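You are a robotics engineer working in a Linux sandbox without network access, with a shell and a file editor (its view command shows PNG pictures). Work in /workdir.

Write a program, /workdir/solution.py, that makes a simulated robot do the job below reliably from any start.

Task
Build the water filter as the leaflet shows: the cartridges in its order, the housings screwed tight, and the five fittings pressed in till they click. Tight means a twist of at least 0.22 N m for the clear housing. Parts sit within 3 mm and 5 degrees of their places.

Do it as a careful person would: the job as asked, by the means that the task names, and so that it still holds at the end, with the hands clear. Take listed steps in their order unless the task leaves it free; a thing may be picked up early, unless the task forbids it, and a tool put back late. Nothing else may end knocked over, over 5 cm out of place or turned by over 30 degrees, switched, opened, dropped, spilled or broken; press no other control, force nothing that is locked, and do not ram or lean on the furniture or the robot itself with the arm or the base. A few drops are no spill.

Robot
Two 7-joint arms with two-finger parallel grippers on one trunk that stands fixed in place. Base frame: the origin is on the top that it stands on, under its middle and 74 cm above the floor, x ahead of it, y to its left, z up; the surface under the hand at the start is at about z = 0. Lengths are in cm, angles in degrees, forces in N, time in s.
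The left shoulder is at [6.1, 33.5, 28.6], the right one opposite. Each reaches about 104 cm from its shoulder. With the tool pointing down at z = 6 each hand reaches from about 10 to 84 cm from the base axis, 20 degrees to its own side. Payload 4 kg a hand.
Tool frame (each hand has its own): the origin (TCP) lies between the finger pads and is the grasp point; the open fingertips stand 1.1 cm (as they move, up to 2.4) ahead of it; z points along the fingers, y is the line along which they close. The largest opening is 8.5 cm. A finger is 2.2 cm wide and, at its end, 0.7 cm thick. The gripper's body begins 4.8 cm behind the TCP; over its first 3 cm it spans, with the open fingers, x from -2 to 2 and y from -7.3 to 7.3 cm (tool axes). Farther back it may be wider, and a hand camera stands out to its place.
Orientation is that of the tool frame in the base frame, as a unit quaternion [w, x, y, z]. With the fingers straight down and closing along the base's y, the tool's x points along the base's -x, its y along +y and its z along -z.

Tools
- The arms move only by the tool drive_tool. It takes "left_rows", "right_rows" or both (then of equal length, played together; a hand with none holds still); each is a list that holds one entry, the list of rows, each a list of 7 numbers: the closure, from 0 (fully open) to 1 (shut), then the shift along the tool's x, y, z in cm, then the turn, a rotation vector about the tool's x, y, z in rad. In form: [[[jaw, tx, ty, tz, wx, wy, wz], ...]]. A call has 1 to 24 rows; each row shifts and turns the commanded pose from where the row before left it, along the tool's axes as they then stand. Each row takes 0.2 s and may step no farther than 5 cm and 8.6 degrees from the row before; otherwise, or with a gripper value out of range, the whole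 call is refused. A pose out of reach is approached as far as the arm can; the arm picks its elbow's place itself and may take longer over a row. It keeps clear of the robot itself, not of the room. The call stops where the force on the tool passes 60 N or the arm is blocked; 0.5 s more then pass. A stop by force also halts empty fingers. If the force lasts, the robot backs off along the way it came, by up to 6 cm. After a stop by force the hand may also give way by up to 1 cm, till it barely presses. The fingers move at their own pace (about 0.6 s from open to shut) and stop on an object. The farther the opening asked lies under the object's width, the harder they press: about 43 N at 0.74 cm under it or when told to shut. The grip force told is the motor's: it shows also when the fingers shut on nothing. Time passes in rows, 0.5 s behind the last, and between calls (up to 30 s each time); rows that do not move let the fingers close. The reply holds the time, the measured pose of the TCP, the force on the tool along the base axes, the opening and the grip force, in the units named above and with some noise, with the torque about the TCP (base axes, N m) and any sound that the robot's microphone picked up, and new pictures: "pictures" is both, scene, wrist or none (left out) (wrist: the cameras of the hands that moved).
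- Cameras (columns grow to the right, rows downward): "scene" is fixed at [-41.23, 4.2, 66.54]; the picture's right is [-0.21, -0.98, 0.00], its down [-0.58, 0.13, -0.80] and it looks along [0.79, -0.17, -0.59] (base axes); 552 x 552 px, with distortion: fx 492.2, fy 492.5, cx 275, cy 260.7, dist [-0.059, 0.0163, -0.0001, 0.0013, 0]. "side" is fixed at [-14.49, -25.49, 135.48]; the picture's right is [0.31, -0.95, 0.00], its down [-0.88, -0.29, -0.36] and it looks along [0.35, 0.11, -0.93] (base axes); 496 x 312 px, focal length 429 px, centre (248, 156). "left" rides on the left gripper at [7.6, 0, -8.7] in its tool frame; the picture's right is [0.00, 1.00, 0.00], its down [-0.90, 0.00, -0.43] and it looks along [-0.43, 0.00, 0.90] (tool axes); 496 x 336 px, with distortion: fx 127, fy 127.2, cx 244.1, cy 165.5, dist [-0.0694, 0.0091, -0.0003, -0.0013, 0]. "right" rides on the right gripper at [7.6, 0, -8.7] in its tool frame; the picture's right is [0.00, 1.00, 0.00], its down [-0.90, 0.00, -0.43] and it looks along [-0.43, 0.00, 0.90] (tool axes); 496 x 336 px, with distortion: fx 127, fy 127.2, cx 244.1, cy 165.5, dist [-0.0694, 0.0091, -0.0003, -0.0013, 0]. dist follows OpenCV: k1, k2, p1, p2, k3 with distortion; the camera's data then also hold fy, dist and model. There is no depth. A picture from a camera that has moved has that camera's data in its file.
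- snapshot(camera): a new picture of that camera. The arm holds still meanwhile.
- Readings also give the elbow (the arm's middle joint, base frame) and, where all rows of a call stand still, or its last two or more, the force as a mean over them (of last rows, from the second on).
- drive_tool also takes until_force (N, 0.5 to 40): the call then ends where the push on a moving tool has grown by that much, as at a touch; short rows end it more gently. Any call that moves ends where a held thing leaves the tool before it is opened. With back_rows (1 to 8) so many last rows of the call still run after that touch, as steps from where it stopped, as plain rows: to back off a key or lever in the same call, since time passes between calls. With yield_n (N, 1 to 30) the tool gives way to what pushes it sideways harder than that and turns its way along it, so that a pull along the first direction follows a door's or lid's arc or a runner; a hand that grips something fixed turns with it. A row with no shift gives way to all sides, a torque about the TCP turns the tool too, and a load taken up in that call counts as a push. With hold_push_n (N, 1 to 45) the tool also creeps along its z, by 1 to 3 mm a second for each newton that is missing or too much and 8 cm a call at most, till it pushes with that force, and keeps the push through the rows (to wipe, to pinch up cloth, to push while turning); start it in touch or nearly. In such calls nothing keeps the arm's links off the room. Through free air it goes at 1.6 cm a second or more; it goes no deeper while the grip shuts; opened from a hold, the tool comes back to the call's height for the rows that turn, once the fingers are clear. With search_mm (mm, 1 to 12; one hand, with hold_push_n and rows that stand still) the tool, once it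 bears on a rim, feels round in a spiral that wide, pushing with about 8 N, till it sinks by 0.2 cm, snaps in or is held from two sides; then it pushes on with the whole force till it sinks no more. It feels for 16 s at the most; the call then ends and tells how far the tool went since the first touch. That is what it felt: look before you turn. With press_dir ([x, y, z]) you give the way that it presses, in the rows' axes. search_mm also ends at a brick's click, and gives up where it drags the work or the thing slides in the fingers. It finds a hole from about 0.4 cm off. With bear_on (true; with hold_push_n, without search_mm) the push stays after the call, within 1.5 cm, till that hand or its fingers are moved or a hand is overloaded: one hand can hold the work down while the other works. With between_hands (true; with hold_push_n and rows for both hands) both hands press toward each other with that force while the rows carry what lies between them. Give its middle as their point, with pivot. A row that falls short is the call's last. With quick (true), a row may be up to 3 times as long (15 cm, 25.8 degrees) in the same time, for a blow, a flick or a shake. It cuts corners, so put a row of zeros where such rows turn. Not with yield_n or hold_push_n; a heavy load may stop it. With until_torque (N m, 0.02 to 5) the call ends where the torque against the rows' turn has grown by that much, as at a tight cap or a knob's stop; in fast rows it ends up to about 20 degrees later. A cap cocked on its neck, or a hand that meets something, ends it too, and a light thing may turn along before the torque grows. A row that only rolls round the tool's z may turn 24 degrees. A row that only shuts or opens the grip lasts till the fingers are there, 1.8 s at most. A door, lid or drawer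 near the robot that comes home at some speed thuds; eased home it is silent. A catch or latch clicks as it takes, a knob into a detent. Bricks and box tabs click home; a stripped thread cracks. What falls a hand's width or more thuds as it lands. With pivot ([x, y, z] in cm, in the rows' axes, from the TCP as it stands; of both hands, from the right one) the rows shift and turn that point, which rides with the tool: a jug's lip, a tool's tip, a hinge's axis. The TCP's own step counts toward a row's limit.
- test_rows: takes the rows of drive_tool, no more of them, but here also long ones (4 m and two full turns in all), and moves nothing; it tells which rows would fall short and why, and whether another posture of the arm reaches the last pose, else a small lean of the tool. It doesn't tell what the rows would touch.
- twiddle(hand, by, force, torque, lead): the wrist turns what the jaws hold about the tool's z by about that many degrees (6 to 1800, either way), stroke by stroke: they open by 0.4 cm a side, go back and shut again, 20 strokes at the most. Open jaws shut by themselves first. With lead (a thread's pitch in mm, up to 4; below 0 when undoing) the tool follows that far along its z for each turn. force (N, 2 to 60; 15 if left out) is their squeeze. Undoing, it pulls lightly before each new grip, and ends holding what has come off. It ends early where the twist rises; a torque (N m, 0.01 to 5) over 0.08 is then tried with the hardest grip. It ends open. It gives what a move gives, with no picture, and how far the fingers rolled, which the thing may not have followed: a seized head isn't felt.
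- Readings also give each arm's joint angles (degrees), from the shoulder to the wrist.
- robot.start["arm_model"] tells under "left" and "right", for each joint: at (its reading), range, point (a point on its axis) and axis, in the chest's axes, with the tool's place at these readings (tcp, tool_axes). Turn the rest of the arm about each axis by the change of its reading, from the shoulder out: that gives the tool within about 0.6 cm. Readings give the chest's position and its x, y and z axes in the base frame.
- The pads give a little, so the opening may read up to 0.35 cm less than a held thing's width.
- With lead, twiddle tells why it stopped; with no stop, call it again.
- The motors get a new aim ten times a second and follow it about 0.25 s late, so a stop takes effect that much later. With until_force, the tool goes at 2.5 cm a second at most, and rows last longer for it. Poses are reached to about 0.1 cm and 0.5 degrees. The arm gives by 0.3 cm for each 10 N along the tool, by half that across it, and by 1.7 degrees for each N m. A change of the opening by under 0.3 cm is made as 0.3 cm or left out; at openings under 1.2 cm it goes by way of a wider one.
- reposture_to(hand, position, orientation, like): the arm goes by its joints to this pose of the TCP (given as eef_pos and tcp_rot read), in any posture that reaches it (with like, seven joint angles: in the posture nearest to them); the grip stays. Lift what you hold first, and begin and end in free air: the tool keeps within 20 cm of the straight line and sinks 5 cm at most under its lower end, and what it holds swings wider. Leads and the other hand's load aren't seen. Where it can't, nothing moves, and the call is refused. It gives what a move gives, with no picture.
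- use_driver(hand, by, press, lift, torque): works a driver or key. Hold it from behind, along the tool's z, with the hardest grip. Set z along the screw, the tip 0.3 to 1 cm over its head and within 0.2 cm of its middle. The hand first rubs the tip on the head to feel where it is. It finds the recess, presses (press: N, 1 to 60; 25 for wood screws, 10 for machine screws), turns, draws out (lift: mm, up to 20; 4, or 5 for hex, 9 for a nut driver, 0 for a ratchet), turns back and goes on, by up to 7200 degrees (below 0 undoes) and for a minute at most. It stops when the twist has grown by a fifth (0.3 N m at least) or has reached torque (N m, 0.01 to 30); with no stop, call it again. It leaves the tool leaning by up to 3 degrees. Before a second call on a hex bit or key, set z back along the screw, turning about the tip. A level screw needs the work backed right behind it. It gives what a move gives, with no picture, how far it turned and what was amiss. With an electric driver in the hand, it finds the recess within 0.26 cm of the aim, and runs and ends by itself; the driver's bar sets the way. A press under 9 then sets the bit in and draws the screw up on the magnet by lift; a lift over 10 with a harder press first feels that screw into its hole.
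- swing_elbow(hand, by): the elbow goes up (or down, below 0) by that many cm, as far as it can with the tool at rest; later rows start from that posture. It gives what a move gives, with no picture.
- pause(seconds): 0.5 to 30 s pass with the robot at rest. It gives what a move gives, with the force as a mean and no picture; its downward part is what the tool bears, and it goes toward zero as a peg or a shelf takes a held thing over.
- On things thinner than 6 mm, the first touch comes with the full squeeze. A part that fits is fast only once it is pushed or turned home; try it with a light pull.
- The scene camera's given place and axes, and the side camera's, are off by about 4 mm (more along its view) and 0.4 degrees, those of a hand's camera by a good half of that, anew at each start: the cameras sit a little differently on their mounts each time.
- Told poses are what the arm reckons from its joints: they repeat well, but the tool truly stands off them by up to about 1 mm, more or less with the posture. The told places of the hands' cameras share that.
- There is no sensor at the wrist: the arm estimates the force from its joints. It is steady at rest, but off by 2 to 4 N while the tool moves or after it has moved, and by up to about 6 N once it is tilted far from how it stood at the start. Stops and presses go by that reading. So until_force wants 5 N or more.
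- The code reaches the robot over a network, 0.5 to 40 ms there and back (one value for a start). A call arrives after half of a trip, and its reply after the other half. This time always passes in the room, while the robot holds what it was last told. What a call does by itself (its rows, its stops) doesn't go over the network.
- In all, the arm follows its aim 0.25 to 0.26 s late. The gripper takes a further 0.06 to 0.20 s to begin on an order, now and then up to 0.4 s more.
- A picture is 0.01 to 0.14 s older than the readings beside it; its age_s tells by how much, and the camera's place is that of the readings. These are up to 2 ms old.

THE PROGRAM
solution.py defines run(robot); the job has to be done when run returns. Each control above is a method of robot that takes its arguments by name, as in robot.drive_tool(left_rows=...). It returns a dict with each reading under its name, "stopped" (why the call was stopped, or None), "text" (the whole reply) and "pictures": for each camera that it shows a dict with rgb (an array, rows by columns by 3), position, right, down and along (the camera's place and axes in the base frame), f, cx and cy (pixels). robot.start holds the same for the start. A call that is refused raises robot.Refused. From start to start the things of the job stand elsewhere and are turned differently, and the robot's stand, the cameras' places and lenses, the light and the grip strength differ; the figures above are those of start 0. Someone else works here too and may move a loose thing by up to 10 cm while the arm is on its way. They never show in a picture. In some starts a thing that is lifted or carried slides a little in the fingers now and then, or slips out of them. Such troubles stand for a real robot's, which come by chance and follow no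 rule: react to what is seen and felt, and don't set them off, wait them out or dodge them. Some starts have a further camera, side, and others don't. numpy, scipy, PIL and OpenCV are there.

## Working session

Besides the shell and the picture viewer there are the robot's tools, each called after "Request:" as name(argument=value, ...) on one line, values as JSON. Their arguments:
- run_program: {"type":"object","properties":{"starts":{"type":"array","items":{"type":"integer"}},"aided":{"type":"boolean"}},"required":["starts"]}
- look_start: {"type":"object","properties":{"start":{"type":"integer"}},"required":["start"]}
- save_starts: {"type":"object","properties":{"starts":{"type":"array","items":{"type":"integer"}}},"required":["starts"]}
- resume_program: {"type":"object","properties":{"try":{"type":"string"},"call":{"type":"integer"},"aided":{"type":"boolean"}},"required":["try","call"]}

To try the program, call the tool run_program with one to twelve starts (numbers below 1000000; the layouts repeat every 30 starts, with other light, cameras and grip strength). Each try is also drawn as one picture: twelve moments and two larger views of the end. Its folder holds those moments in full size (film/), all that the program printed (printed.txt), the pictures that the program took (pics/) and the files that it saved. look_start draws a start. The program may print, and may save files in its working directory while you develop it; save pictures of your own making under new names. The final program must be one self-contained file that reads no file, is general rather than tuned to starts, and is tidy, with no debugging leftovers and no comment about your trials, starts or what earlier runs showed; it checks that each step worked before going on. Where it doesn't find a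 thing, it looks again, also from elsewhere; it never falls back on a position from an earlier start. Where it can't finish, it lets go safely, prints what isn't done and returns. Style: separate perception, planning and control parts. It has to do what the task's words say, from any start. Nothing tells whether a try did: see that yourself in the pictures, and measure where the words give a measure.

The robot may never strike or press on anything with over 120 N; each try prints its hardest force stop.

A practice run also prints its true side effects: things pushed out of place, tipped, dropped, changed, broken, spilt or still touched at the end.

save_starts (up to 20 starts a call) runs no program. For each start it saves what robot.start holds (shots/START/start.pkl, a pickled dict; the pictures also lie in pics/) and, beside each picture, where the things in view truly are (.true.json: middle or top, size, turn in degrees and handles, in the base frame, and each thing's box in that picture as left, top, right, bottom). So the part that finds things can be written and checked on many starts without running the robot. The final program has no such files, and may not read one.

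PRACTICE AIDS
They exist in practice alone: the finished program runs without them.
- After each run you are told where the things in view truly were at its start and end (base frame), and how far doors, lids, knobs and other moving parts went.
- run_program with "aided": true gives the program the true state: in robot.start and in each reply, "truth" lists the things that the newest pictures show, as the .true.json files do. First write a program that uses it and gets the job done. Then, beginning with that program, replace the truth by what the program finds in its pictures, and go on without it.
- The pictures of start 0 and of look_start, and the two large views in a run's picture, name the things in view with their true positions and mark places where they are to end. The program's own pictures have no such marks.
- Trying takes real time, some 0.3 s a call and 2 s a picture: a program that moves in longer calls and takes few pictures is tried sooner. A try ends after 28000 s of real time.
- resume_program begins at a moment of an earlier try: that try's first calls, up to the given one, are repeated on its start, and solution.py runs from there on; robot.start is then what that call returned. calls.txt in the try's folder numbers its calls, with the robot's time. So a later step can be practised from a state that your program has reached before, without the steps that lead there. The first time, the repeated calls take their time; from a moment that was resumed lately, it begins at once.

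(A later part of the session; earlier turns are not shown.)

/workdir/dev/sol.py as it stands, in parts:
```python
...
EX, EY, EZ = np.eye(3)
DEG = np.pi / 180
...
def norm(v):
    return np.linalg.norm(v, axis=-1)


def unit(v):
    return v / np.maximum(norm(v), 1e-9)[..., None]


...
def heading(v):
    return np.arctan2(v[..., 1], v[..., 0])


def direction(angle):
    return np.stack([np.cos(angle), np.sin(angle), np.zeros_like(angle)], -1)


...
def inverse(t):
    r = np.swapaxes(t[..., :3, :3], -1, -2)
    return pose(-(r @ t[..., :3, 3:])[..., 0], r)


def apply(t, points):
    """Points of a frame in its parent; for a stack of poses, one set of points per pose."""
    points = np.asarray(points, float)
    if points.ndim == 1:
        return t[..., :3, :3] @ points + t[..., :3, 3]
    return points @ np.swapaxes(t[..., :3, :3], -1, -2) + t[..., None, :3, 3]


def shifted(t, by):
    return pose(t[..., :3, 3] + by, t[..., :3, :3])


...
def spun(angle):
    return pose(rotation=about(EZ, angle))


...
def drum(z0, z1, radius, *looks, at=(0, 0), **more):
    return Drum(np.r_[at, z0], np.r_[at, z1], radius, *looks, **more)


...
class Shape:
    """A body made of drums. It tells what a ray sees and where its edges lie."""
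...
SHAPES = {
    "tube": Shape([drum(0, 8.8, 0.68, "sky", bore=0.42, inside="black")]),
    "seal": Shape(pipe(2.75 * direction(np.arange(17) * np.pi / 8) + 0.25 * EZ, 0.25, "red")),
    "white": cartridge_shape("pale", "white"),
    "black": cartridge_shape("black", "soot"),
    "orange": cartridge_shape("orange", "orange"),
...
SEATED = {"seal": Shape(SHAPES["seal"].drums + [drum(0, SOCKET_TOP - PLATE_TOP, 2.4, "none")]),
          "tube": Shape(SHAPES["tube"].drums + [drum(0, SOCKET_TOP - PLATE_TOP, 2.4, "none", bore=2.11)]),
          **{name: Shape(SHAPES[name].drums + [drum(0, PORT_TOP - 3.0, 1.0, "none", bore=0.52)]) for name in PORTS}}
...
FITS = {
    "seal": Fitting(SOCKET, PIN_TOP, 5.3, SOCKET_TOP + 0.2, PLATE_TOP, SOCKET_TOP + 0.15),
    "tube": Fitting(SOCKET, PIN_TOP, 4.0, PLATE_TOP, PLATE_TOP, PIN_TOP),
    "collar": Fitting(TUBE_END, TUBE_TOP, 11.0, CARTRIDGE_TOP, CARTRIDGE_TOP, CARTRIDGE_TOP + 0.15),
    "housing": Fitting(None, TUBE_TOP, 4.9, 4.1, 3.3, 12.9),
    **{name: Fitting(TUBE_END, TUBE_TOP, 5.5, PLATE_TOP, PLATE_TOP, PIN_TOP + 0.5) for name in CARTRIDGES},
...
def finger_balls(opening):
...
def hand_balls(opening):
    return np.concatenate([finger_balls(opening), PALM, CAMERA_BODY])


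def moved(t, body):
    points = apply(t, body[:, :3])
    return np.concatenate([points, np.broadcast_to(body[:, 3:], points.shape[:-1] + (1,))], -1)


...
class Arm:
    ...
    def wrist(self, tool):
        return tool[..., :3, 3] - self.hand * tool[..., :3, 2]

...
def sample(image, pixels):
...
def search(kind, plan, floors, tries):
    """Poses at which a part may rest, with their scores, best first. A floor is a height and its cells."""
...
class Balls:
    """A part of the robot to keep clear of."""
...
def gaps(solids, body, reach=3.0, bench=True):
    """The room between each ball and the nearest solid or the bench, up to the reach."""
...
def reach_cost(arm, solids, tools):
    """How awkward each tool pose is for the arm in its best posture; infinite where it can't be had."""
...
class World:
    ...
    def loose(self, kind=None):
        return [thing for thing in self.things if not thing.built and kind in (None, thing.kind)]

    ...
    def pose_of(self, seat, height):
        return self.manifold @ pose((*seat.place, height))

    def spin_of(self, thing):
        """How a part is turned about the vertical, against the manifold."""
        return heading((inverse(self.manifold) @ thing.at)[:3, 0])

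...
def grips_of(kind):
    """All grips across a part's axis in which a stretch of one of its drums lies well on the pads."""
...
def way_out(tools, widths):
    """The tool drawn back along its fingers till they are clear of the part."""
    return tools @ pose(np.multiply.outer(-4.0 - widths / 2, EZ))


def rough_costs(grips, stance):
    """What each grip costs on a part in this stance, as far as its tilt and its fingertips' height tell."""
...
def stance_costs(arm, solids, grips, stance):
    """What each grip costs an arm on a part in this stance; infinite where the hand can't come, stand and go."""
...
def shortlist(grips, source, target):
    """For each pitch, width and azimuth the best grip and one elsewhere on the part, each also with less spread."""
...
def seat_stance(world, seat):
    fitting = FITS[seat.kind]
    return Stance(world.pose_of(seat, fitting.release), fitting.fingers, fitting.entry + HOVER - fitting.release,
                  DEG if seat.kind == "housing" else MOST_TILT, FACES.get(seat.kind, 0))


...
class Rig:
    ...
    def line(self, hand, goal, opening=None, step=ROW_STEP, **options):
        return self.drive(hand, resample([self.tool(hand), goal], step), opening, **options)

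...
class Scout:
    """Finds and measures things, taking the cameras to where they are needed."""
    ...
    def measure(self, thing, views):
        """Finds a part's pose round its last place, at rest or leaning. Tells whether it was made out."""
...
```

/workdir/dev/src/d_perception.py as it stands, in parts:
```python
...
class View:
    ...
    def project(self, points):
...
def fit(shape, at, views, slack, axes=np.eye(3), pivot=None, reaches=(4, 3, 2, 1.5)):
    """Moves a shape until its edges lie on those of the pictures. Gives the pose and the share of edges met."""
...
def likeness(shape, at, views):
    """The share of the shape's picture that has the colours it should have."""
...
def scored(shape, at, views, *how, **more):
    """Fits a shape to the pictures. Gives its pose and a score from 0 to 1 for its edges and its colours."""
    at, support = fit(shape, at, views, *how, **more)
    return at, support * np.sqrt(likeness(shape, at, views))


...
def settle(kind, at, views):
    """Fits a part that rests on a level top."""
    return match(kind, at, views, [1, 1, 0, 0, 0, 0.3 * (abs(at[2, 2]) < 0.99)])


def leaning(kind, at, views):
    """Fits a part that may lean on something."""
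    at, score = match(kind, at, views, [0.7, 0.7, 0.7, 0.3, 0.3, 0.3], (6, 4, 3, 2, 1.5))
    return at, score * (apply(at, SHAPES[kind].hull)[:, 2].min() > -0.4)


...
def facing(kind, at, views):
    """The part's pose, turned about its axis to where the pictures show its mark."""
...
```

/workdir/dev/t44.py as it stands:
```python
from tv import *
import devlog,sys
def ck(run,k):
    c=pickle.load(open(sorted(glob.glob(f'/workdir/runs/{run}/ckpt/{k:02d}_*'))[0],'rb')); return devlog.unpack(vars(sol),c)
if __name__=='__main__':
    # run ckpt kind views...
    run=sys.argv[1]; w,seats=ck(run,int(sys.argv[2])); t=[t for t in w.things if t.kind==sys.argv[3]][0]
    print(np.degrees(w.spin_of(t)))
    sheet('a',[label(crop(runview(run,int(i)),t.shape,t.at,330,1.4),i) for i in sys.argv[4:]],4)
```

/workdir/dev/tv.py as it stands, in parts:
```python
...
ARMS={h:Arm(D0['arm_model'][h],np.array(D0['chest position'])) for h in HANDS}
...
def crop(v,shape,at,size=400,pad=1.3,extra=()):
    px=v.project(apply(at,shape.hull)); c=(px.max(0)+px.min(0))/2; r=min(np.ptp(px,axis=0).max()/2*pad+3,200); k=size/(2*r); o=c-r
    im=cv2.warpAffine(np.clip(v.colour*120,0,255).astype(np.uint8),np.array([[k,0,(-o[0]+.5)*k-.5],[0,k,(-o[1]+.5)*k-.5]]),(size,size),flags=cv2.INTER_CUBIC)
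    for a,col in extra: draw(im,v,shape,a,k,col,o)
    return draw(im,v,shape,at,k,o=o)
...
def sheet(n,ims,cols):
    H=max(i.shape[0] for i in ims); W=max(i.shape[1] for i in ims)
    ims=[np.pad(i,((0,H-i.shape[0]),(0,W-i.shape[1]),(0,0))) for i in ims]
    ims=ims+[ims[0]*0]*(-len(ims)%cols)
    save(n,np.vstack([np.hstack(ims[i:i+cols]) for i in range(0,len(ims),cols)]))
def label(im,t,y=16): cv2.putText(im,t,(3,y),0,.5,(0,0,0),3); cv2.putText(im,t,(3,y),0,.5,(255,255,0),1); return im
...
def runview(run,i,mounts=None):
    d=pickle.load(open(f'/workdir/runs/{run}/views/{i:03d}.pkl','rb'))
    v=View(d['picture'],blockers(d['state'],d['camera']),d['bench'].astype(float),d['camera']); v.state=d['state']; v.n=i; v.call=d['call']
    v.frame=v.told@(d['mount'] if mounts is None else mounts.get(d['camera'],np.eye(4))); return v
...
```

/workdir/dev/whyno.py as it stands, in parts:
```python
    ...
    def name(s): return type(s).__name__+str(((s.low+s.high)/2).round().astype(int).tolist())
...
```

```bash
cd /workdir/dev; python3 - <<'E'
from t44 import *
run='029_start43'
w,s=ck(run,18); t=w.loose('tap')[0]; at0=t.at
v=runview(run,148); v2=runview(run,149)
sol.LOG=print
a1,s1=settle('tap',at0,[v]); print(s1,fit(t.shape,a1,[v],np.zeros(6),reaches=(1.5,))[1],likeness(t.shape,a1,[v]))
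Scout(None,None,w).measure(t,[v]); a2=t.at; print(a2,fit(t.shape,a2,[v],np.zeros(6),reaches=(1.5,))[1],likeness(t.shape,a2,[v]))
a3,s3=leaning('tap',at0,[v]); print(s3)
sheet('a',[crop(v,t.shape,a,400) for a in (at0,a1,a2,a3)],4)
E
grep -n '"shine"' -B1 -A6 src/d_perception.py | head -50; sed -n '/^def measure_edges/,/^def robust_step/p' src/d_perception.py
```

```text
0.30904867718670787 0.33576360814964845 0.8566799759864807
    locate tap score 0.35 newest 0.46 lean 96 at [ 71.25 -21.02   1.97] moved [-3.08  0.97  0.93]
[[ -0.68  -0.61  -0.41  75.23]
 [  0.22   0.36  -0.91 -15.39]
 [  0.7   -0.71  -0.11   1.41]
 [  0.     0.     0.     1.  ]] 0.4651813737525543 0.9948599934577942
0.49626075724248386
107-            return plain
108:        if name == "shine":
109-            return ramp(cv2.morphologyEx(light, cv2.MORPH_GRADIENT, np.ones((5, 5))), 0.15, 0.45) * plain
110-        if name == "dial":
111-            return self.feature("white") - self.feature("black")
112-        around = cv2.medianBlur(np.clip(light * 100, 0, 255).astype(np.uint8), 25) / np.float32(100)
113-        contrast = (light - around) / (around + 0.1) * plain
114-        return np.clip(contrast / np.where(contrast > 0, 0.25, 0.5), -1, 1)
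--
306-LIKENESS = {"red": "red", "green": "green", "blue": "blue", "sky": "blue", "orange": "warm", "white": "white",
307:            "black": "black", "chrome": "shine", "steel": "shine"}
308-
309-
310-@lru_cache(None)
311-def part_template(kind, rest, floor):
312-    """What a resting part looks like from above: its marks, layer by layer, and the bare ring round it."""
313-    shape, at, mark = SHAPES[kind], shifted(rest_pose(kind, rest), floor * EZ), MARKS[kind]
def measure_edges(shape, at, view, reach):
    """For each edge point of the shape: its place, pixels per cm of motion, the offset found and its strength."""
    spacing = np.clip(2.5 / view.scale(at[:3, 3]), 0.25, 0.9)
    points, normals, behind, ahead = shape.edges(apply(inverse(at), view.eye), spacing)
    points, normals = apply(at, points), normals @ at[:3, :3].T
    seen = view.sees(points)
    points, normals, behind, ahead = points[seen], normals[seen], behind[seen], ahead[seen]
    pixels = view.project(points)
    along = unit(view.project(points + 0.01 * np.cross(normals, unit(points - view.eye))) - pixels)
    across = along[:, ::-1] * [1, -1]
    rate = dot(view.project(points + 0.01 * normals) - pixels, across) / 0.01
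    across *= np.sign(rate)[:, None]
    steps = np.arange(-reach - 1.25, reach + 1.3, 0.5)
    line = pixels[:, None] + steps[:, None] * across[:, None]
    profile = sum(sample(view.colour, line + side * along[:, None]) for side in (-0.7, 0, 0.7)) / 3
    change = profile[:, 3:] - profile[:, :-3]
    steps = steps[:-3] + 0.75
    hue = HUE[ahead] - HUE[behind]
    level = BRIGHTNESS[ahead] - BRIGHTNESS[behind]
    sign = np.where((level > 0).all(1), 1, 0) - np.where((level < 0).all(1), 1, 0)
    light = np.where(sign[:, None] == 0, np.abs(change.mean(-1)), sign[:, None] * change.mean(-1))
    response = np.maximum(np.where(norm(hue)[:, None] > 0.2, dot(change, unit(hue)[:, None]), light), 0)
    left, middle, right = response[:, :-2], response[:, 1:-1], response[:, 2:]
    merit = np.sqrt(middle) * np.exp(-(steps[1:-1] / reach) ** 2) * ((middle >= left) & (middle >= right))
    best = np.arange(len(points)), merit.argmax(1)
    left, middle, right = left[best], middle[best], right[best]
    offset = steps[1:-1][best[1]] + np.clip(0.25 * (right - left) / (2 * middle - left - right + 1e-6), -0.3, 0.3)
    strength = ramp(middle, 0.02, 0.12) * (merit[best] > 0) * np.where((norm(hue) > 0.2) | (sign != 0), 1, 0.6)
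    return points, normals * np.abs(rate)[:, None], offset, strength


def motion_rows(points, gradients, frame):
    """How each edge point's offset grows with a shift along and a turn about the frame's axes."""
    axes = frame[:3, :3]
    return np.c_[gradients @ axes, np.cross(points - frame[:3, 3], gradients) @ axes]


def nudge(frame, step):
    return frame @ pose(step[:3], from_rotvec(step[3:])) @ inverse(frame)


def robust_step(rows, offsets, weights, slack, spent, reach):
```

View /workdir/v/a.png

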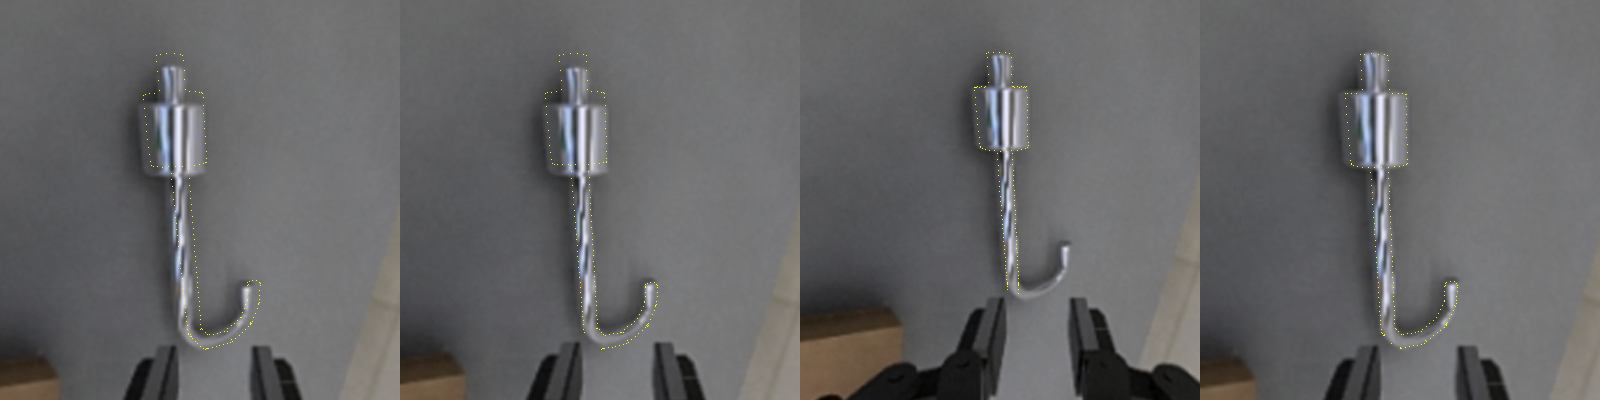

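```bash
cd /workdir/dev; for k in tap knob gauge plug connector collar tube seal white black orange; do echo $k $(grep -h "inspect $k" ../runs/029_start*/log.txt | awk '{print $4}' | sort -n | tr '\n' ' ' | sed 's/0\././g' | cut -c1-250); done; grep "confirm" ../runs/029_start*/log.txt | sed 's/..\/runs\/029_start//; s/log.txt://' | cut -c1-120
```

```text
tap .04 .05 .05 .11 .12 .12 .12 .13 .13 .13 .15 .15 .16 .17 .17 .17 .18 .18 .18 .19 .20 .20 .20 .20 .21 .21 .21 .22 .23 .23 .23 .23 .23 .23 .24 .24 .24 .24 .25 .25 .25 .25 .26 .26 .27 .27 .27 .27 .28 .29 .29 .30 .31 .36 .37
knob .23 .24 .25 .25 .25 .28 .28 .30 .30 .30 .30 .30 .31 .31 .31 .31 .32 .33 .33 .34 .34 .34 .35 .36 .36 .36 .37 .37 .37 .39 .39 .42 .43
gauge .27 .29 .38 .40 .46 .48 .49 .50 .50 .52 .53 .54 .56 .57 .59 .60 .62 .62 .63 .64 .65 .65 .66 .66 .70 .70 .70 .71 .72 .75 .78 .79 .79 .80 .81 .82 .82 .83 .84
plug .52 .59 .60 .60 .63 .64 .64 .64 .65 .67 .67 .87
connector .24 .37 .47 .53 .56 .56 .60 .61 .61 .61 .63 .66
collar .07 .12 .14 .18 .20 .23 .23 .25 .26 .26 .28 .28 .29 .31 .32 .34 .35 .40 .42 .42 .43 .44 .45 .46 .47 .47 .47 .48 .50 .50 .50 .51 .51 .53 .53 .55 .56 .57 .61 .67
tube .19 .23 .23 .24 .24 .26 .27 .29 .30 .32 .33 .37 .37 .37 .38 .39 .40 .42 .46 .46 .49 .49 .52 .53 .57 .57 .61 .61 .62 .64 .68 .70 .72 .73 .75 .76 .81
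seal .14 .24 .25 .26 .26 .28 .28 .28 .29 .29 .31 .32 .33 .33 .34 .35 .37 .39 .39 .40 .40 .45 .46 .47 .48 .49 .49 .50 .50 .51 .53 .53 .53 .54 .54 .55 .55 .56 .56 .56 .56 .57 .57 .57 .58 .58 .58 .58 .59 .60 .61 .62 .63
white .35 .35 .35 .35 .36 .37 .37 .37 .37 .41 .43 .45
black .37 .40 .42 .42 .43 .45 .46 .49 .51 .51 .52 .54
orange .30 .37 .37 .40 .42 .42 .42 .43 .43 .44 .44 .46
26/    confirm 0.18 against 0.21 apart 0.31 at [0.29 0.02 0.19] lean 1
27/    confirm 0.23 against 0.24 apart 0.16 at [-0.05  0.04 -0.03] lean 0
28/    confirm 0.04 against 0.11 apart 3.29 at [ 3.61 -2.87 -0.57] lean 34
28/    confirm 0.17 against 0.22 apart 0.81 at [ 0.03 -0.06 -0.13] lean 1
28/    confirm 0.16 against 0.20 apart 0.31 at [ 0.13 -0.18 -0.1 ] lean 2
43/    confirm 0.13 against 0.15 apart 4.00 at [ 1.94 -0.02  0.26] lean 30
43/    confirm 0.13 against 0.17 apart 5.13 at [ 1.9  -0.25  0.79] lean 34
43/    confirm 0.15 against 0.20 apart 2.32 at [ 0.17 -0.1  -0.1 ] lean 3
44/    confirm 0.28 against 0.53 apart 1.66 at [-0.06 -0.03  0.99] lean 14
44/    confirm 0.24 against 0.55 apart 1.70 at [-0.03  0.02  1.04] lean 14
44/    confirm 0.25 against 0.53 apart 1.73 at [-0.04 -0.02  1.04] lean 15
49/    confirm 0.25 against 0.25 apart 0.11 at [ 0.11 -0.03  0.07] lean 1
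```

```bash
cd /workdir/dev; awk '/SEAT 16/,/SEAT 17/' ../runs/029_start49/log.txt > /tmp/l.txt; a=$(grep -o "#[0-9]*" /tmp/l.txt | head -1 | tr -d '#'); b=$(grep -o "#[0-9]*" /tmp/l.txt | tail -1 | tr -d '#'); ./lg 029_start49 $((a+14)) $b | cut -c1-130
```

```text
#782 view 143 left
in hand 0.34 free 0.34 change [-0. -0. -0.] pitch -0.0 width 3.53
mouth support 0.87 off axis [-0.02 -0.01] singles [-0.01 0.03]0.90 [0. -0.02]0.92 [0. 0.]0.00
#783 l n1 t1359 p[30.63,18.02,10.1] F[-0.3,-0.2,0.1] w3.53
#784 l n1 {uf7.0} t1360 p[30.67,17.97,9.66] F[-1.0,-0.4,-0.1] w3.53
#785 l n2 {uf7.0} t1361 p[30.62,18.01,9.18] F[1.1,1.6,-0.1] w3.53
lined up [-0.02 0. 4.62] lean 0.1
#786 l n9 {uf7.0} t1363 p[30.64,18.06,7.92] F[0.1,1.5,0.3] w3.53
entered False [0.02 0.08 3.36] force [0.1 1.5 0.3]
#787 l n1 {uf7.0} t1364 p[30.65,18.08,7.82] F[1.1,1.9,0.8] w3.53
down [0.02 0.12 3.26] force [1.1 1.9 0.8] tips 5.28
#788 l n1 t1365 p[30.67,18.07,7.9] F[1.1,0.7,0.8] w5.17
#789 l n4 t1366 p[31.99,18.81,13.55] F[2.3,1.5,-0.4] w5.21
#790 l n2 t1367 p[37.2,15.63,10.83] F[2.1,1.1,-2.1] w5.17
#791 view 144 left
#792 l n4 t1369 p[35.15,23.19,10.84] F[-0.5,0.3,-0.3] w5.17
#793 view 145 left
inspect gauge score 0.50 off [0.01 -0.07 0. ] lean 0.0
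face gauge off by 6.8
#794 l n4 t1370 p[32.2,18.45,12.73] F[0.2,1.8,-0.8] w5.78
#795 l n1 t1371 p[32.18,18.44,12.36] F[2.6,0.3,-0.5] w5.78
#796 l n9 {uf8.0} t1374 p[31.1,18.09,8.24] F[-0.1,-0.1,-0.8] w5.78
#797 l n5 {uf8.0} t1375 p[30.83,17.98,7.15] F[1.2,1.3,-0.3] w5.78
#798 l n1 t1376 p[30.85,18.02,7.18] F[1.5,1.1,2.1] w3.57
grasp width 3.57 of 3.60 error [-0.04 0.06 -0.08] force [1.5 1.1 2.1] grip 46.8
#799 l n1 t1377 p[30.79,18.09,7.19] F[-0.9,1.9,-1.0] w3.57
#800 l n1 t1378 p[30.8,18.09,7.2] F[0.2,1.8,-1.2] w4.6
#801 l n4 t1379 p[32.14,18.86,12.75] F[0.6,0.6,-0.5] w4.6
#802 l n2 t1380 p[37.18,15.63,10.81] F[0.3,1.4,-0.4] w4.6
#803 view 146 left
#804 l n4 t1382 p[35.16,23.03,10.7] F[-0.2,0.3,-0.1] w4.6
#805 view 147 left
inspect gauge score 0.50 off [-0.03 -0.13 0. ] lean 0.0
face gauge off by -0.5
#806 l n6 t1384 p[30.28,17.64,14.24] F[1.0,1.2,0.8] w0.0
#807 l n1 t1385 p[30.19,17.68,13.93] F[1.8,1.2,0.8] w0.0
#808 l n6 {uf8.0} t1387 p[30.13,17.68,11.38] F[-0.2,1.3,0.0] w0.0
#809 l n5 {uf8.0} t1388 p[30.23,17.71,10.19] F[0.4,-0.2,0.2] w0.0
#810 l n8 {uf7.0} t1390 p[30.24,17.65,9.11] F[2.6,1.4,1.5] w0.0 !r8 touch; the commanded pose now lies on the row's line,as far al
press push 0 off [0.05 -0.03 0.07] w 0.0 clicks 0
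#811 l n1 t1391 p[30.23,17.64,9.09] F[1.5,2.1,12.2] w0.0
press push 11 off [0.04 -0.04 0.05] w 0.0 clicks 0
#812 l n1 t1392 p[30.24,17.63,9.08] F[-0.3,3.6,26.0] w0.0
press push 24 off [0.05 -0.05 0.04] w 0.0 clicks 0
#813 l n1 t1392 p[30.2,17.67,9.0] F[-1.7,3.4,33.5] w0.0 heard: snap
press push 32 off [0.01 -0.01 -0.04] w 0.0 clicks 1
#814 l n1 t1393 p[30.06,17.68,9.27] F[0.1,-0.1,0.8] w0.0
#815 l n1 t1394 p[30.14,17.72,10.28] F[-1.7,1.5,-0.3] w0.0
#816 l n3 t1395 p[30.15,17.69,14.15] F[0.9,0.5,-1.1] w0.0
#817 l n2 t1396 p[33.93,19.83,12.71] F[0.3,1.9,-0.4] w0.0
#818 view 148 left
inspect gauge score 0.81 off [0.02 -0.04 0. ] lean 0.0
#819 pause r n0 {'seconds': 0.5} t1397 p[45.87,-33.47,23.96] F[-1.3,1.5,1.1] w3.46
SEAT 17 the connector call 819 t 1397 cpu 91
```

```bash
cd /workdir/dev; cat > t46.py <<'E'
from t44 import *
import re
def top(v,at,z,r,size=260):
    xs,ys=np.meshgrid(np.linspace(-r,r,size),np.linspace(r,-r,size)); P=apply(at,np.stack([xs,ys,xs*0+z],-1).reshape(-1,3))
    px=v.project(P).reshape(size,size,2).astype(np.float32)
    return cv2.remap(np.clip(v.colour*120,0,255).astype(np.uint8),px[...,0],px[...,1],cv2.INTER_CUBIC)
if __name__=='__main__':
    run=sys.argv[1]; w,seats=ck(run,17); t=seats[16].thing; ims=[]
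    for i in sys.argv[2:]:
        v=runview(run,int(i)); home=w.pose_of(seats[16],FITS['gauge'].home)
        at=scored(SEATED['gauge'],home,[v],[.3,.3,0,0,0,0])[0]; f=facing('gauge',at,[v]); a=np.degrees(w.spin_of(replace(t,at=f)))
        im=top(v,at,3.6,2.0); c=130; cv2.line(im,(c,c),(c-120,c+120),(255,0,0),1); ims.append(label(im,f'{i} {a:.1f} fr{unit(v.eye-at[:3,3])[2]:.2f}'))
    sheet('a',ims,6)
E
python3 t46.py 029_start49 144 145 146 147 148 150 151 152 153 154 155 156; grep -n '"needle"' -A2 src/d_perception.py
```

```text
89:        if name == "needle":
90-            return ramp((r - (g + b) / 2) / soft, -0.1, 0.5)
91-        if name == "green":
```

View /workdir/v/a.png

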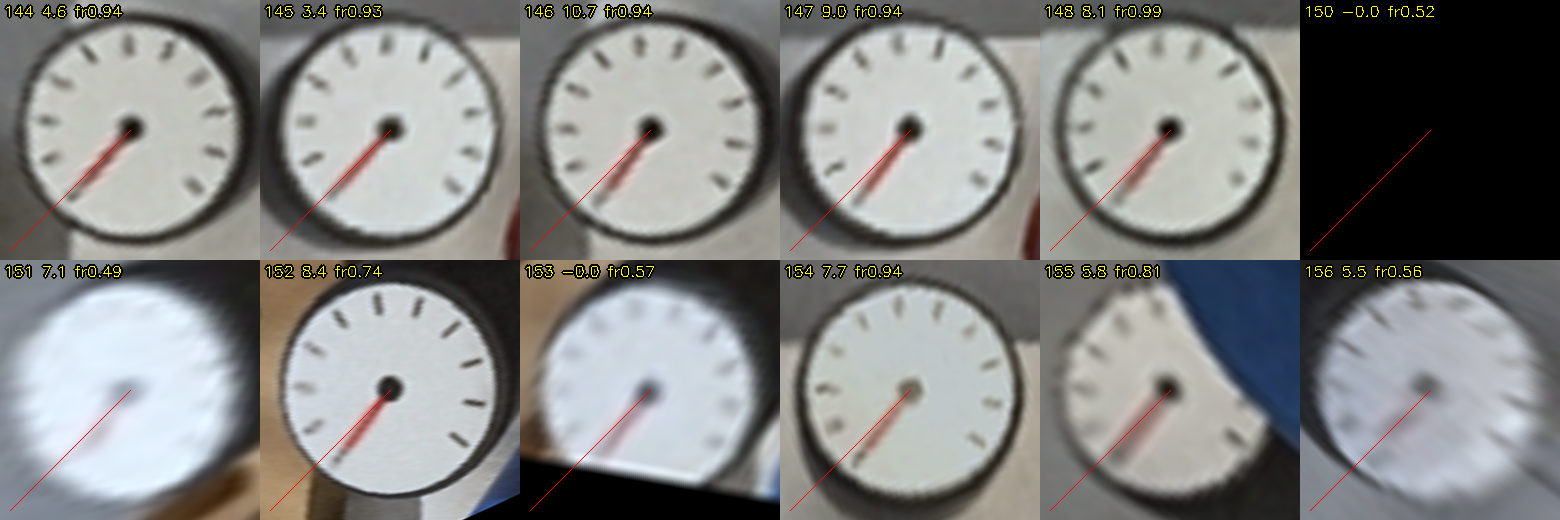

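```bash
cd /workdir/dev; cat > t47.py <<'E'
from t46 import *
def faceviews(run,kind):
    T=open(f'/workdir/runs/{run}/log.txt').read().split('\n'); out=[]; vs=[]
    for l in T:
        m=re.search(r' view (\d+) ',l)
        if m: vs.append(int(m[1]))
        if f'face {kind}' in l: out.append((vs[-2:],-float(l.split()[-1])))
        if f'inspect {kind}' in l: last=vs[-1]
    return out,last
if __name__=='__main__':
  ims=[]
  for r in (26,29,49):
    run=f'029_start{r}'; w,seats=ck(run,19); s=seats[19]; fv,last=faceviews(run,'knob')
    for i,a in [(i,a) for ids,a in fv for i in ids]+[(last,0)]:
        v=runview(run,i); home=w.pose_of(s,FITS['knob'].home); at=scored(SEATED['knob'],home,[v],[.3,.3,0,0,0,0])[0]
        f=facing('knob',at,[v]); b=np.degrees(heading((inverse(w.manifold)@f)[:3,0]))
        ims.append(label(top(v,at,3.0,2.3,220),f'{r}:{i} {a:.1f} {b:.1f} f{unit(v.eye-at[:3,3])[2]:.2f}'))
  sheet('a',ims,7)
E
python3 t47.py
```

```text
(no output)
```

View /workdir/v/a.png

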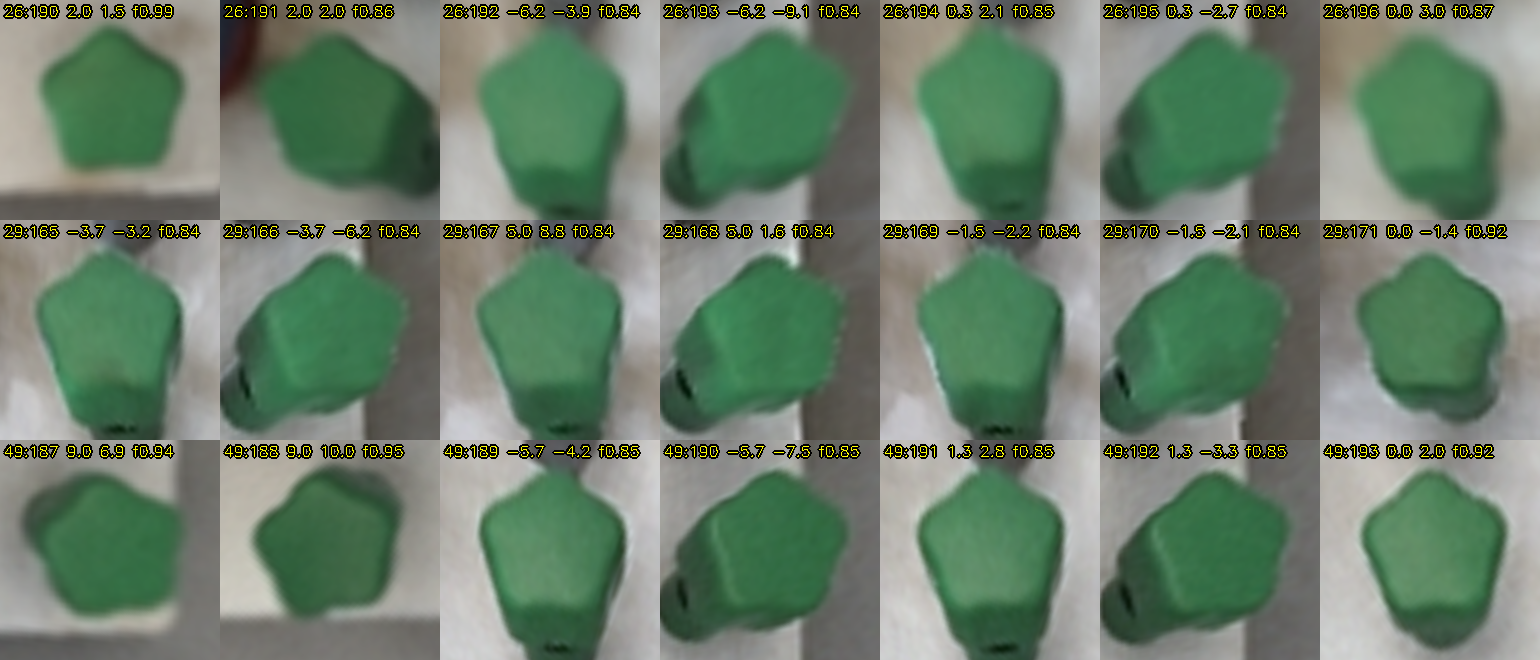

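```bash
cd /workdir/dev; cat > t48.py <<'E'
from t47 import *
R=(24,25,26,27,28,29,43,44,45,46,49)
def sp(w,at): return np.degrees(heading((inverse(w.manifold)@at)[:3,0]))
def kn(rb,rc,d): return Shape(SHAPES["knob"].drums[:2] + [drum(2.0, 3.0, rb, "green")] + [drum(2.0, 3.0, rc, "green", at=d * direction(angle * DEG)[:2]) for angle in range(18, 360, 72)]+SEATED['knob'].drums[-1:])
M=[kn(1.38,.5,1.1),kn(1.28,.55,1.02),kn(1.2,.7,.87)]
D=[]
for r in R:
    run=f'029_start{r}'; w,seats=ck(run,19); s=seats[19]; fv,last=faceviews(run,'knob'); home=w.pose_of(s,FITS['knob'].home+.2)
    for ids,a in fv:
        row=[]
        for i in ids:
            v=runview(run,i); at=scored(SEATED['knob'],home,[v],[.3,.3,0,0,0,0])[0]; f=facing('knob',at,[v])
            fits=[fit(m,f,[v],[.3,.3,0,0,0,.2],reaches=(3,2,1.5,1.5,1.5)) for m in M]
            row.append([sp(w,f)]+[sp(w,x[0]) for x in fits]+[x[1] for x in fits])
        D.append(np.array(row)); print(r,a,np.array(row)[:,:4].round(1).tolist())
D=np.array(D); print(np.sqrt(((D[:,0]-D[:,1])[:,:4]**2).mean(0)),D[...,4:].mean((0,1)))
E
python3 t48.py
```

```text
24 -7.5 [[-4.3, -9.6, -7.6, -10.4], [-8.3, -8.6, -6.9, -8.1]]
24 -2.4 [[-3.6, -3.5, -1.6, -0.9], [-1.0, -5.5, -4.4, -2.1]]
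24 0.7 [[-0.4, 1.2, 0.1, 1.8], [2.0, -3.8, -2.5, -1.2]]
25 -2.9 [[-2.8, -0.4, 0.3, 0.8], [-5.6, 1.7, 1.5, -0.1]]
25 0.2 [[2.8, 2.1, 2.7, 2.7], [-3.7, 4.8, 5.1, 1.6]]
26 2.0 [[1.5, -0.4, 1.0, 1.5], [1.9, -0.1, 0.2, -0.3]]
26 -6.2 [[-4.9, 1.1, -1.7, 0.3], [-8.5, -2.3, -2.6, -3.4]]
26 0.3 [[-2.2, 5.9, 6.4, 5.3], [-4.0, 5.0, 4.7, 4.6]]
27 1.8 [[1.5, 1.7, 1.9, 1.7], [14.4, 3.8, 2.2, 4.5]]
28 0.5 [[-0.1, 4.4, 3.7, 5.3], [0.5, 6.1, 6.1, 2.4]]
29 -3.7 [[-3.7, -0.8, -1.0, 0.2], [-6.0, 1.6, -2.8, 2.0]]
29 5.0 [[8.3, 5.0, 5.4, 5.3], [1.4, 7.2, 5.7, 5.9]]
29 -1.5 [[-3.5, -0.1, -0.2, 1.0], [-2.4, 3.8, 0.1, 2.6]]
43 1.3 [[1.3, 1.7, 1.2, 1.5], [2.5, -1.0, 3.4, -0.2]]
44 15.4 [[15.4, 15.6, 18.6, 15.4], [15.0, 15.2, 16.6, 15.3]]
44 -0.9 [[-1.5, -3.1, -3.2, -1.4], [3.5, -1.7, 2.7, -0.6]]
45 4.3 [[4.0, 6.9, 3.9, 5.3], [4.0, 4.7, 5.3, 4.3]]
45 -1.2 [[-0.5, -0.2, 2.0, 0.8], [-1.1, 0.0, 0.7, -2.9]]
46 -0.6 [[2.0, 2.3, -0.6, -1.5], [-1.3, -1.4, 0.7, 0.6]]
49 9.0 [[7.4, 9.5, 11.2, 10.2], [9.5, 7.5, 8.3, 9.1]]
49 -5.7 [[-5.4, -2.4, -2.0, -2.3], [-8.5, 0.1, -0.9, -1.7]]
49 1.3 [[4.8, 3.8, 4.0, 4.2], [-4.9, 5.5, 4.8, 1.5]]
[4.58 2.43 2.08 2.02] [0.48 0.53 0.47]
```

```bash
cd /workdir/dev; cat > t49.py <<'E'
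from t47 import *
TR={24:1,25:1.6,26:1.2,27:-1.5,28:2.2,29:0,43:0,44:.4,45:.3,46:-1.4,47:2,49:8.6}
def sp(w,at): return np.degrees(heading((inverse(w.manifold)@at)[:3,0]))
DIAL=Shape([drum(3.4,3.55,1.8,"black"),drum(3.55,3.6,1.6,"white")])
def ticks(v,at):
    a=np.arange(-13,13.1,.5)*DEG; T=(-135-27*np.arange(1,11))*DEG
    P=np.linspace(1.15,1.4,4)[:,None,None,None]*direction(a[:,None]+T)+3.6*EZ
    d=sample(v.colour,v.project(apply(at,P.reshape(-1,3)))).mean(-1).reshape(4,len(a),-1).mean((0,2))
    return at@spun(np.angle(-(d-d.mean())@np.exp(2j*np.pi*a/(27*DEG)))*27/360)
E=[]
for r in TR:
    run=f'029_start{r}'; w,seats=ck(run,17); s=seats[16]; fv,last=faceviews(run,'gauge'); row=[]
    for i in fv[-1][0]+[last]:
        home=w.pose_of(s,FITS['gauge'].home+.2*(i!=last)); v=runview(run,i)
        a1=scored(SEATED['gauge'],home,[v],[.3,.3,0,0,0,0])[0]; a2=fit(DIAL,a1,[v],[.3,.3,0,0,0,0],reaches=(3,2,1.5))[0]
        f1,f2=facing('gauge',a1,[v]),facing('gauge',a2,[v]); row.append([sp(w,f1),sp(w,f2),sp(w,ticks(v,f2))])
    E.append(np.array(row)-TR[r]); print(r,TR[r],-fv[-1][1]*-1,E[-1].T.round(1).tolist())
E=np.array(E); print(E.mean((0,1)),E.std((0,1)),np.abs(E[:,:2].mean(1)).max(0))
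E
python3 t49.py
```

```text
24 1 -1.1 [[-0.2, 1.2, -0.2], [-1.1, 0.9, -1.9], [0.0, -0.8, 0.5]]
25 1.6 1.4 [[0.6, -0.5, 0.4], [0.5, -2.4, 1.2], [-0.3, -1.3, -0.1]]
26 1.2 1.1 [[0.9, 1.6, 1.6], [-0.1, 1.0, 0.2], [0.1, 0.0, 0.2]]
27 -1.5 -1.8 [[-0.1, 1.3, 0.4], [0.9, 0.3, 0.3], [-0.3, -0.1, -0.4]]
28 2.2 0.6 [[0.3, 1.5, -1.2], [-0.4, 1.0, -2.9], [0.2, 0.4, 0.4]]
29 0 -1.7 [[-0.1, 0.5, -0.6], [-0.9, 0.1, -2.3], [-0.4, -0.7, -0.6]]
43 0 -1.1 [[1.1, 2.6, -0.1], [-0.0, 2.2, -2.0], [0.3, 0.3, 0.5]]
44 0.4 1.0 [[0.5, 1.2, 1.1], [1.7, 0.4, 1.1], [-0.1, -0.1, -0.2]]
45 0.3 1.6 [[0.8, 1.4, 0.5], [2.5, -0.4, 0.2], [-0.6, -0.1, 0.2]]
46 -1.4 -1.6 [[0.5, 0.3, -0.4], [0.4, 0.2, -4.7], [0.8, 0.2, 1.3]]
47 2 1.6 [[-0.3, 1.8, -0.7], [-1.5, 2.1, -2.6], [-0.1, -0.8, 0.1]]
49 8.6 0.5 [[1.6, 1.4, -0.5], [-0.7, 2.0, -1.6], [-0.0, -0.8, 0.1]]
[ 0.56 -0.18 -0.06] [0.85 1.61 0.49] [1.84 1.09 0.84]
```

```bash
cd /workdir/dev; awk '/SEAT 19/,0' ../runs/029_start47/log.txt | grep "locate\|take\|leaning\|in hand\|grasp" | cut -c1-150 | head -40; awk '/SEAT 19/,0' ../runs/029_start47/log.txt | grep " view " | awk '{printf "%s ",$3}'
```

```text
    locate knob score 0.75 newest 0.68 lean 0 at [ 27.31 -42.43   1.5 ] moved [-0.01  0.01 -0.  ]
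    leaning 0.65 lean 173 
    locate knob score 0.67 newest 0.54 lean 0 at [ 27.3  -42.45   1.5 ] moved [-0.   -0.02 -0.  ]
    take knob right cost 105.0 pitch 45 width 3.1 open 5.3 via [ 37.14 -57.12   1.84]
    grasp width 2.99 of 3.10 error [ 0.01  0.02 -0.02] force [ 0.6 -1.1 -0.5] grip 58.5
    in hand 0.09 free 0.09 change [-0.    0.02 -0.  ] pitch 0.0 width 2.99
    locate knob score 0.43 newest 0.38 lean 90 at [ 35.45 -57.28   1.55] moved [-0.21  0.13 -0.  ]
    leaning 0.46 lean 82 
    locate knob score 0.41 newest 0.43 lean 90 at [ 35.54 -57.33   1.49] moved [ 0.09 -0.05 -0.05]
    take knob right cost 102.1 pitch 90 width 3.1 open 5.3 via [34.39  7.74  1.84]
    grasp width 2.96 of 3.10 error [-0.02 -0.06 -0.1 ] force [ 0.9 -0.9  1. ] grip 59.6
    in hand 0.13 free 0.13 change [-0.   -0.04 -0.  ] pitch -0.0 width 2.96
    locate knob score 0.49 newest 0.45 lean 90 at [32.93  7.53  1.55] moved [-0.07 -0.03 -0.  ]
    leaning 0.55 lean 96 
    locate knob score 0.52 newest 0.51 lean 90 at [32.93  7.54  1.54] moved [ 0.    0.01 -0.01]
    take knob left cost 102.2 pitch 90 width 3.1 open 5.3 via [44.09 23.45  1.84]
    grasp width 2.96 of 3.10 error [ 0.   -0.02  0.  ] force [ 1.  -1.4  0.3] grip 59.7
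    in hand 0.33 free 0.33 change [-0.    0.02 -0.  ] pitch 0.0 width 2.96
    locate knob score 0.46 newest 0.42 lean 90 at [42.98 22.56  1.54] moved [ 0.12 -0.01 -0.01]
    leaning 0.50 lean 97 
    locate knob score 0.48 newest 0.48 lean 90 at [42.95 22.61  1.58] moved [-0.03  0.04  0.05]
    take knob left cost 102.2 pitch 90 width 3.1 open 5.3 via [44.09 23.45  1.84]
    grasp width 2.96 of 3.10 error [-0.02  0.03 -0.08] force [ 1.6 -1.3  0.7] grip 59.1
    in hand 0.36 free 0.36 change [0.   0.03 0.  ] pitch -0.0 width 2.96
    locate knob score 0.35 newest 0.31 lean 90 at [42.69 22.63  1.54] moved [-0.21  0.04 -0.01]
    leaning 0.41 lean 93 
    locate knob score 0.41 newest 0.49 lean 90 at [42.77 22.53  1.47] moved [ 0.08 -0.1  -0.07]
    take knob left cost 102.1 pitch 90 width 3.1 open 5.3 via [44.09 23.45  1.84]
    grasp width 2.96 of 3.10 error [-0.06  0.02 -0.06] force [1.2 0.2 1.2] grip 60.0
    in hand 0.31 free 0.31 change [-0.    0.02 -0.  ] pitch 0.0 width 2.96
    locate knob score 0.46 newest 0.43 lean 90 at [42.99 22.6   1.54] moved [ 0.13 -0.02 -0.01]
    leaning 0.51 lean 96 
    locate knob score 0.48 newest 0.49 lean 90 at [42.96 22.64  1.57] moved [-0.04  0.04  0.03]
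    take knob left cost 102.1 pitch 90 width 3.1 open 5.3 via [44.09 23.45  1.84]
    grasp width 2.96 of 3.10 error [-0.02  0.04  0.03] force [ 1.8 -1.3  0.6] grip 59.2
    in hand 0.36 free 0.36 change [-0.    0.01  0.  ] pitch 0.0 width 2.96
    locate knob score 0.34 newest 0.30 lean 90 at [42.59 22.67  1.54] moved [-0.13  0.08 -0.01]
    leaning 0.42 lean 92 
    locate knob score 0.42 newest 0.53 lean 90 at [42.68 22.58  1.49] moved [ 0.09 -0.09 -0.05]
    take knob left cost 102.1 pitch 90 width 3.1 open 5.3 via [44.09 23.45  1.84]
161 162 163 164 165 166 167 168 169 170 171 172 173 174 175 176 177 178 179 180 181 182 183 184 
```

```bash
cd /workdir/dev; cat > t50.py <<'E'
from t44 import *
run=sys.argv[1]; k=int(sys.argv[2]); w,seats=ck(run,k); s=seats[k]; t=w.loose(s.kind)[0]
solids=w.solids(without=[t]); tg=seat_stance(w,s); print(tg.at[:3,3],tg.floor,tg.rise)
g=shortlist(grips_of(s.kind),tg,tg); name=lambda s:type(s).__name__+str(((s.low+s.high)/2).round().astype(int).tolist())
for h,a in ARMS.items():
    near=solids+[Balls(b.column,.5) for b in ARMS.values() if b is not a]
    rc=rough_costs(g,tg); cs=stance_costs(a,near,g,tg); print(h,np.isfinite(rc).sum(),np.isfinite(cs).sum(),cs.min())
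    tools=tg.at@g.tools; seen=set()
    for i,j in zip(*np.where(np.isfinite(rc))):
        T=tools[i,j]; key=tuple((T[:3,2]).round(2))+(round(T[2,0],1),)
        stops=np.stack([T,shifted(T,tg.rise*EZ),way_out(T,g.widths[i])]); body=moved(stops,hand_balls(g.openings[i])); n=len(finger_balls(0))
        gs=[gaps([x],body,bench=False).min() for x in near+[Balls(a.column,.5)]]; m=np.argmin(gs)
        if gs[m]>-.3 and key not in seen:
            seen.add(key); print('  z',T[:3,2],'x',T[:3,0],'w',g.widths[i],'%.1f'%g.openings[i],'gap %.2f'%gs[m],name((near+[Balls(a.column,.5)])[m]),'reach',reach_cost(a,near,stops),'span %.1f'%norm(a.wrist(T)-a.shoulder),'c %.1f'%cs[i,j])
E
python3 t50.py 029_start47 19 | cut -c1-200 | head -70
```

```text
[ 24.45 -33.51   3.55] 4.3 2.6500000000000004
left 360 10 3.3589266706824676
  z [ 0.51  0.7  -0.5 ] x [-0.29 -0.41 -0.87] w 3.1 5.3 gap 1.62 Drums[26, -18, 4] reach [inf inf inf] span 90.1 c inf
  z [-0.    0.87 -0.5 ] x [ 0.   -0.5  -0.87] w 3.1 5.3 gap -0.01 Drums[30, -35, 10] reach [inf inf inf] span 97.3 c inf
  z [ 0.41  0.57 -0.71] x [-0.41 -0.57 -0.71] w 3.1 5.3 gap 1.63 Drums[30, -35, 10] reach [inf inf inf] span 85.8 c inf
  z [ 0.29  0.41 -0.87] x [-0.51 -0.7  -0.5 ] w 3.1 5.3 gap 1.01 Drums[30, -35, 10] reach [inf inf inf] span 81.0 c inf
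  z [ 0.15  0.21 -0.97] x [-0.57 -0.78 -0.26] w 3.1 5.3 gap 0.26 Drums[30, -35, 10] reach [inf inf inf] span 75.7 c inf
  z [-0.  0. -1.] x [-0.95 -0.31  0.  ] w 3.1 5.3 gap -0.02 Drums[30, -35, 10] reach [2.41 1.48 1.7 ] span 70.3 c inf
  z [ 0.25  0.08 -0.97] x [0.92 0.3  0.26] w 3.1 5.3 gap 1.97 Drums[26, -18, 4] reach [27.32 24.51 24.31] span 71.2 c 28.8
  z [ 0.15  0.21 -0.97] x [0.57 0.78 0.26] w 3.1 5.3 gap 0.26 Drums[30, -35, 10] reach [inf inf inf] span 75.7 c inf
  z [ 0.29  0.41 -0.87] x [0.51 0.7  0.5 ] w 3.1 5.3 gap 1.01 Drums[30, -35, 10] reach [inf inf inf] span 81.0 c inf
  z [ 0.48  0.16 -0.87] x [0.82 0.27 0.5 ] w 3.1 5.3 gap -0.12 Balls[6, -33, 15] reach [inf inf inf] span 72.4 c inf
  z [ 0.41  0.57 -0.71] x [0.41 0.57 0.71] w 3.1 5.3 gap 1.63 Drums[30, -35, 10] reach [inf inf inf] span 85.8 c inf
  z [-0.    0.87 -0.5 ] x [-0.    0.5   0.87] w 3.1 5.3 gap -0.01 Drums[30, -35, 10] reach [inf inf inf] span 97.3 c inf
  z [ 0.51  0.7  -0.5 ] x [0.29 0.41 0.87] w 3.1 5.3 gap 1.62 Drums[26, -18, 4] reach [inf inf inf] span 90.1 c inf
  z [ 0.   -0.26 -0.97] x [-0.    0.97 -0.26] w 3.1 4.0 gap 0.01 Drums[30, -35, 10] reach [0. 0. 0.] span 61.8 c inf
  z [ 0.25 -0.08 -0.97] x [ 0.92 -0.3   0.26] w 3.1 4.0 gap -0.29 Drums[28, -27, 9] reach [26.23 22.99 22.75] span 65.6 c inf
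  z [ 0.   -0.26 -0.97] x [ 0.   -0.97  0.26] w 3.1 4.0 gap -0.08 Drums[30, -35, 10] reach [0. 0. 0.] span 62.1 c inf
right 360 0 inf
  z [ 0.51  0.7  -0.5 ] x [-0.29 -0.41 -0.87] w 3.1 5.3 gap 1.62 Drums[26, -18, 4] reach [ inf  inf 1.25] span 23.7 c inf
  z [-0.    0.87 -0.5 ] x [ 0.   -0.5  -0.87] w 3.1 5.3 gap -0.01 Drums[30, -35, 10] reach [0. 0. 0.] span 34.4 c inf
  z [ 0.41  0.57 -0.71] x [-0.41 -0.57 -0.71] w 3.1 5.3 gap 1.63 Drums[30, -35, 10] reach [inf inf inf] span 19.2 c inf
  z [ 0.29  0.41 -0.87] x [-0.51 -0.7  -0.5 ] w 3.1 5.3 gap 1.01 Drums[30, -35, 10] reach [inf inf inf] span 16.8 c inf
  z [ 0.15  0.21 -0.97] x [-0.57 -0.78 -0.26] w 3.1 5.3 gap 0.26 Drums[30, -35, 10] reach [inf inf inf] span 17.2 c inf
  z [-0.  0. -1.] x [-0.95 -0.31  0.  ] w 3.1 5.3 gap -0.02 Drums[30, -35, 10] reach [inf inf inf] span 20.7 c inf
  z [ 0.25  0.08 -0.97] x [0.92 0.3  0.26] w 3.1 5.3 gap 1.97 Drums[26, -18, 4] reach [inf inf inf] span 13.7 c inf
  z [ 0.15  0.21 -0.97] x [0.57 0.78 0.26] w 3.1 5.3 gap 0.26 Drums[30, -35, 10] reach [inf inf inf] span 17.2 c inf
  z [ 0.29  0.41 -0.87] x [0.51 0.7  0.5 ] w 3.1 5.3 gap 1.01 Drums[30, -35, 10] reach [inf inf inf] span 16.8 c inf
  z [ 0.48  0.16 -0.87] x [0.82 0.27 0.5 ] w 3.1 5.3 gap -0.12 Balls[6, -33, 15] reach [inf inf inf] span 8.1 c inf
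  z [ 0.41  0.57 -0.71] x [0.41 0.57 0.71] w 3.1 5.3 gap 1.63 Drums[30, -35, 10] reach [inf inf inf] span 19.2 c inf
  z [-0.    0.87 -0.5 ] x [-0.    0.5   0.87] w 3.1 5.3 gap -0.01 Drums[30, -35, 10] reach [0. 0. 0.] span 34.4 c inf
  z [ 0.51  0.7  -0.5 ] x [0.29 0.41 0.87] w 3.1 5.3 gap 1.62 Drums[26, -18, 4] reach [ inf  inf 1.25] span 23.7 c inf
  z [ 0.   -0.26 -0.97] x [-0.    0.97 -0.26] w 3.1 4.0 gap 0.01 Drums[30, -35, 10] reach [ inf  inf 2.17] span 22.3 c inf
  z [ 0.25 -0.08 -0.97] x [ 0.92 -0.3   0.26] w 3.1 4.0 gap -0.29 Drums[28, -27, 9] reach [inf inf inf] span 13.7 c inf
  z [ 0.   -0.26 -0.97] x [ 0.   -0.97  0.26] w 3.1 4.0 gap -0.08 Drums[30, -35, 10] reach [ inf  inf 1.94] span 22.5 c inf
```

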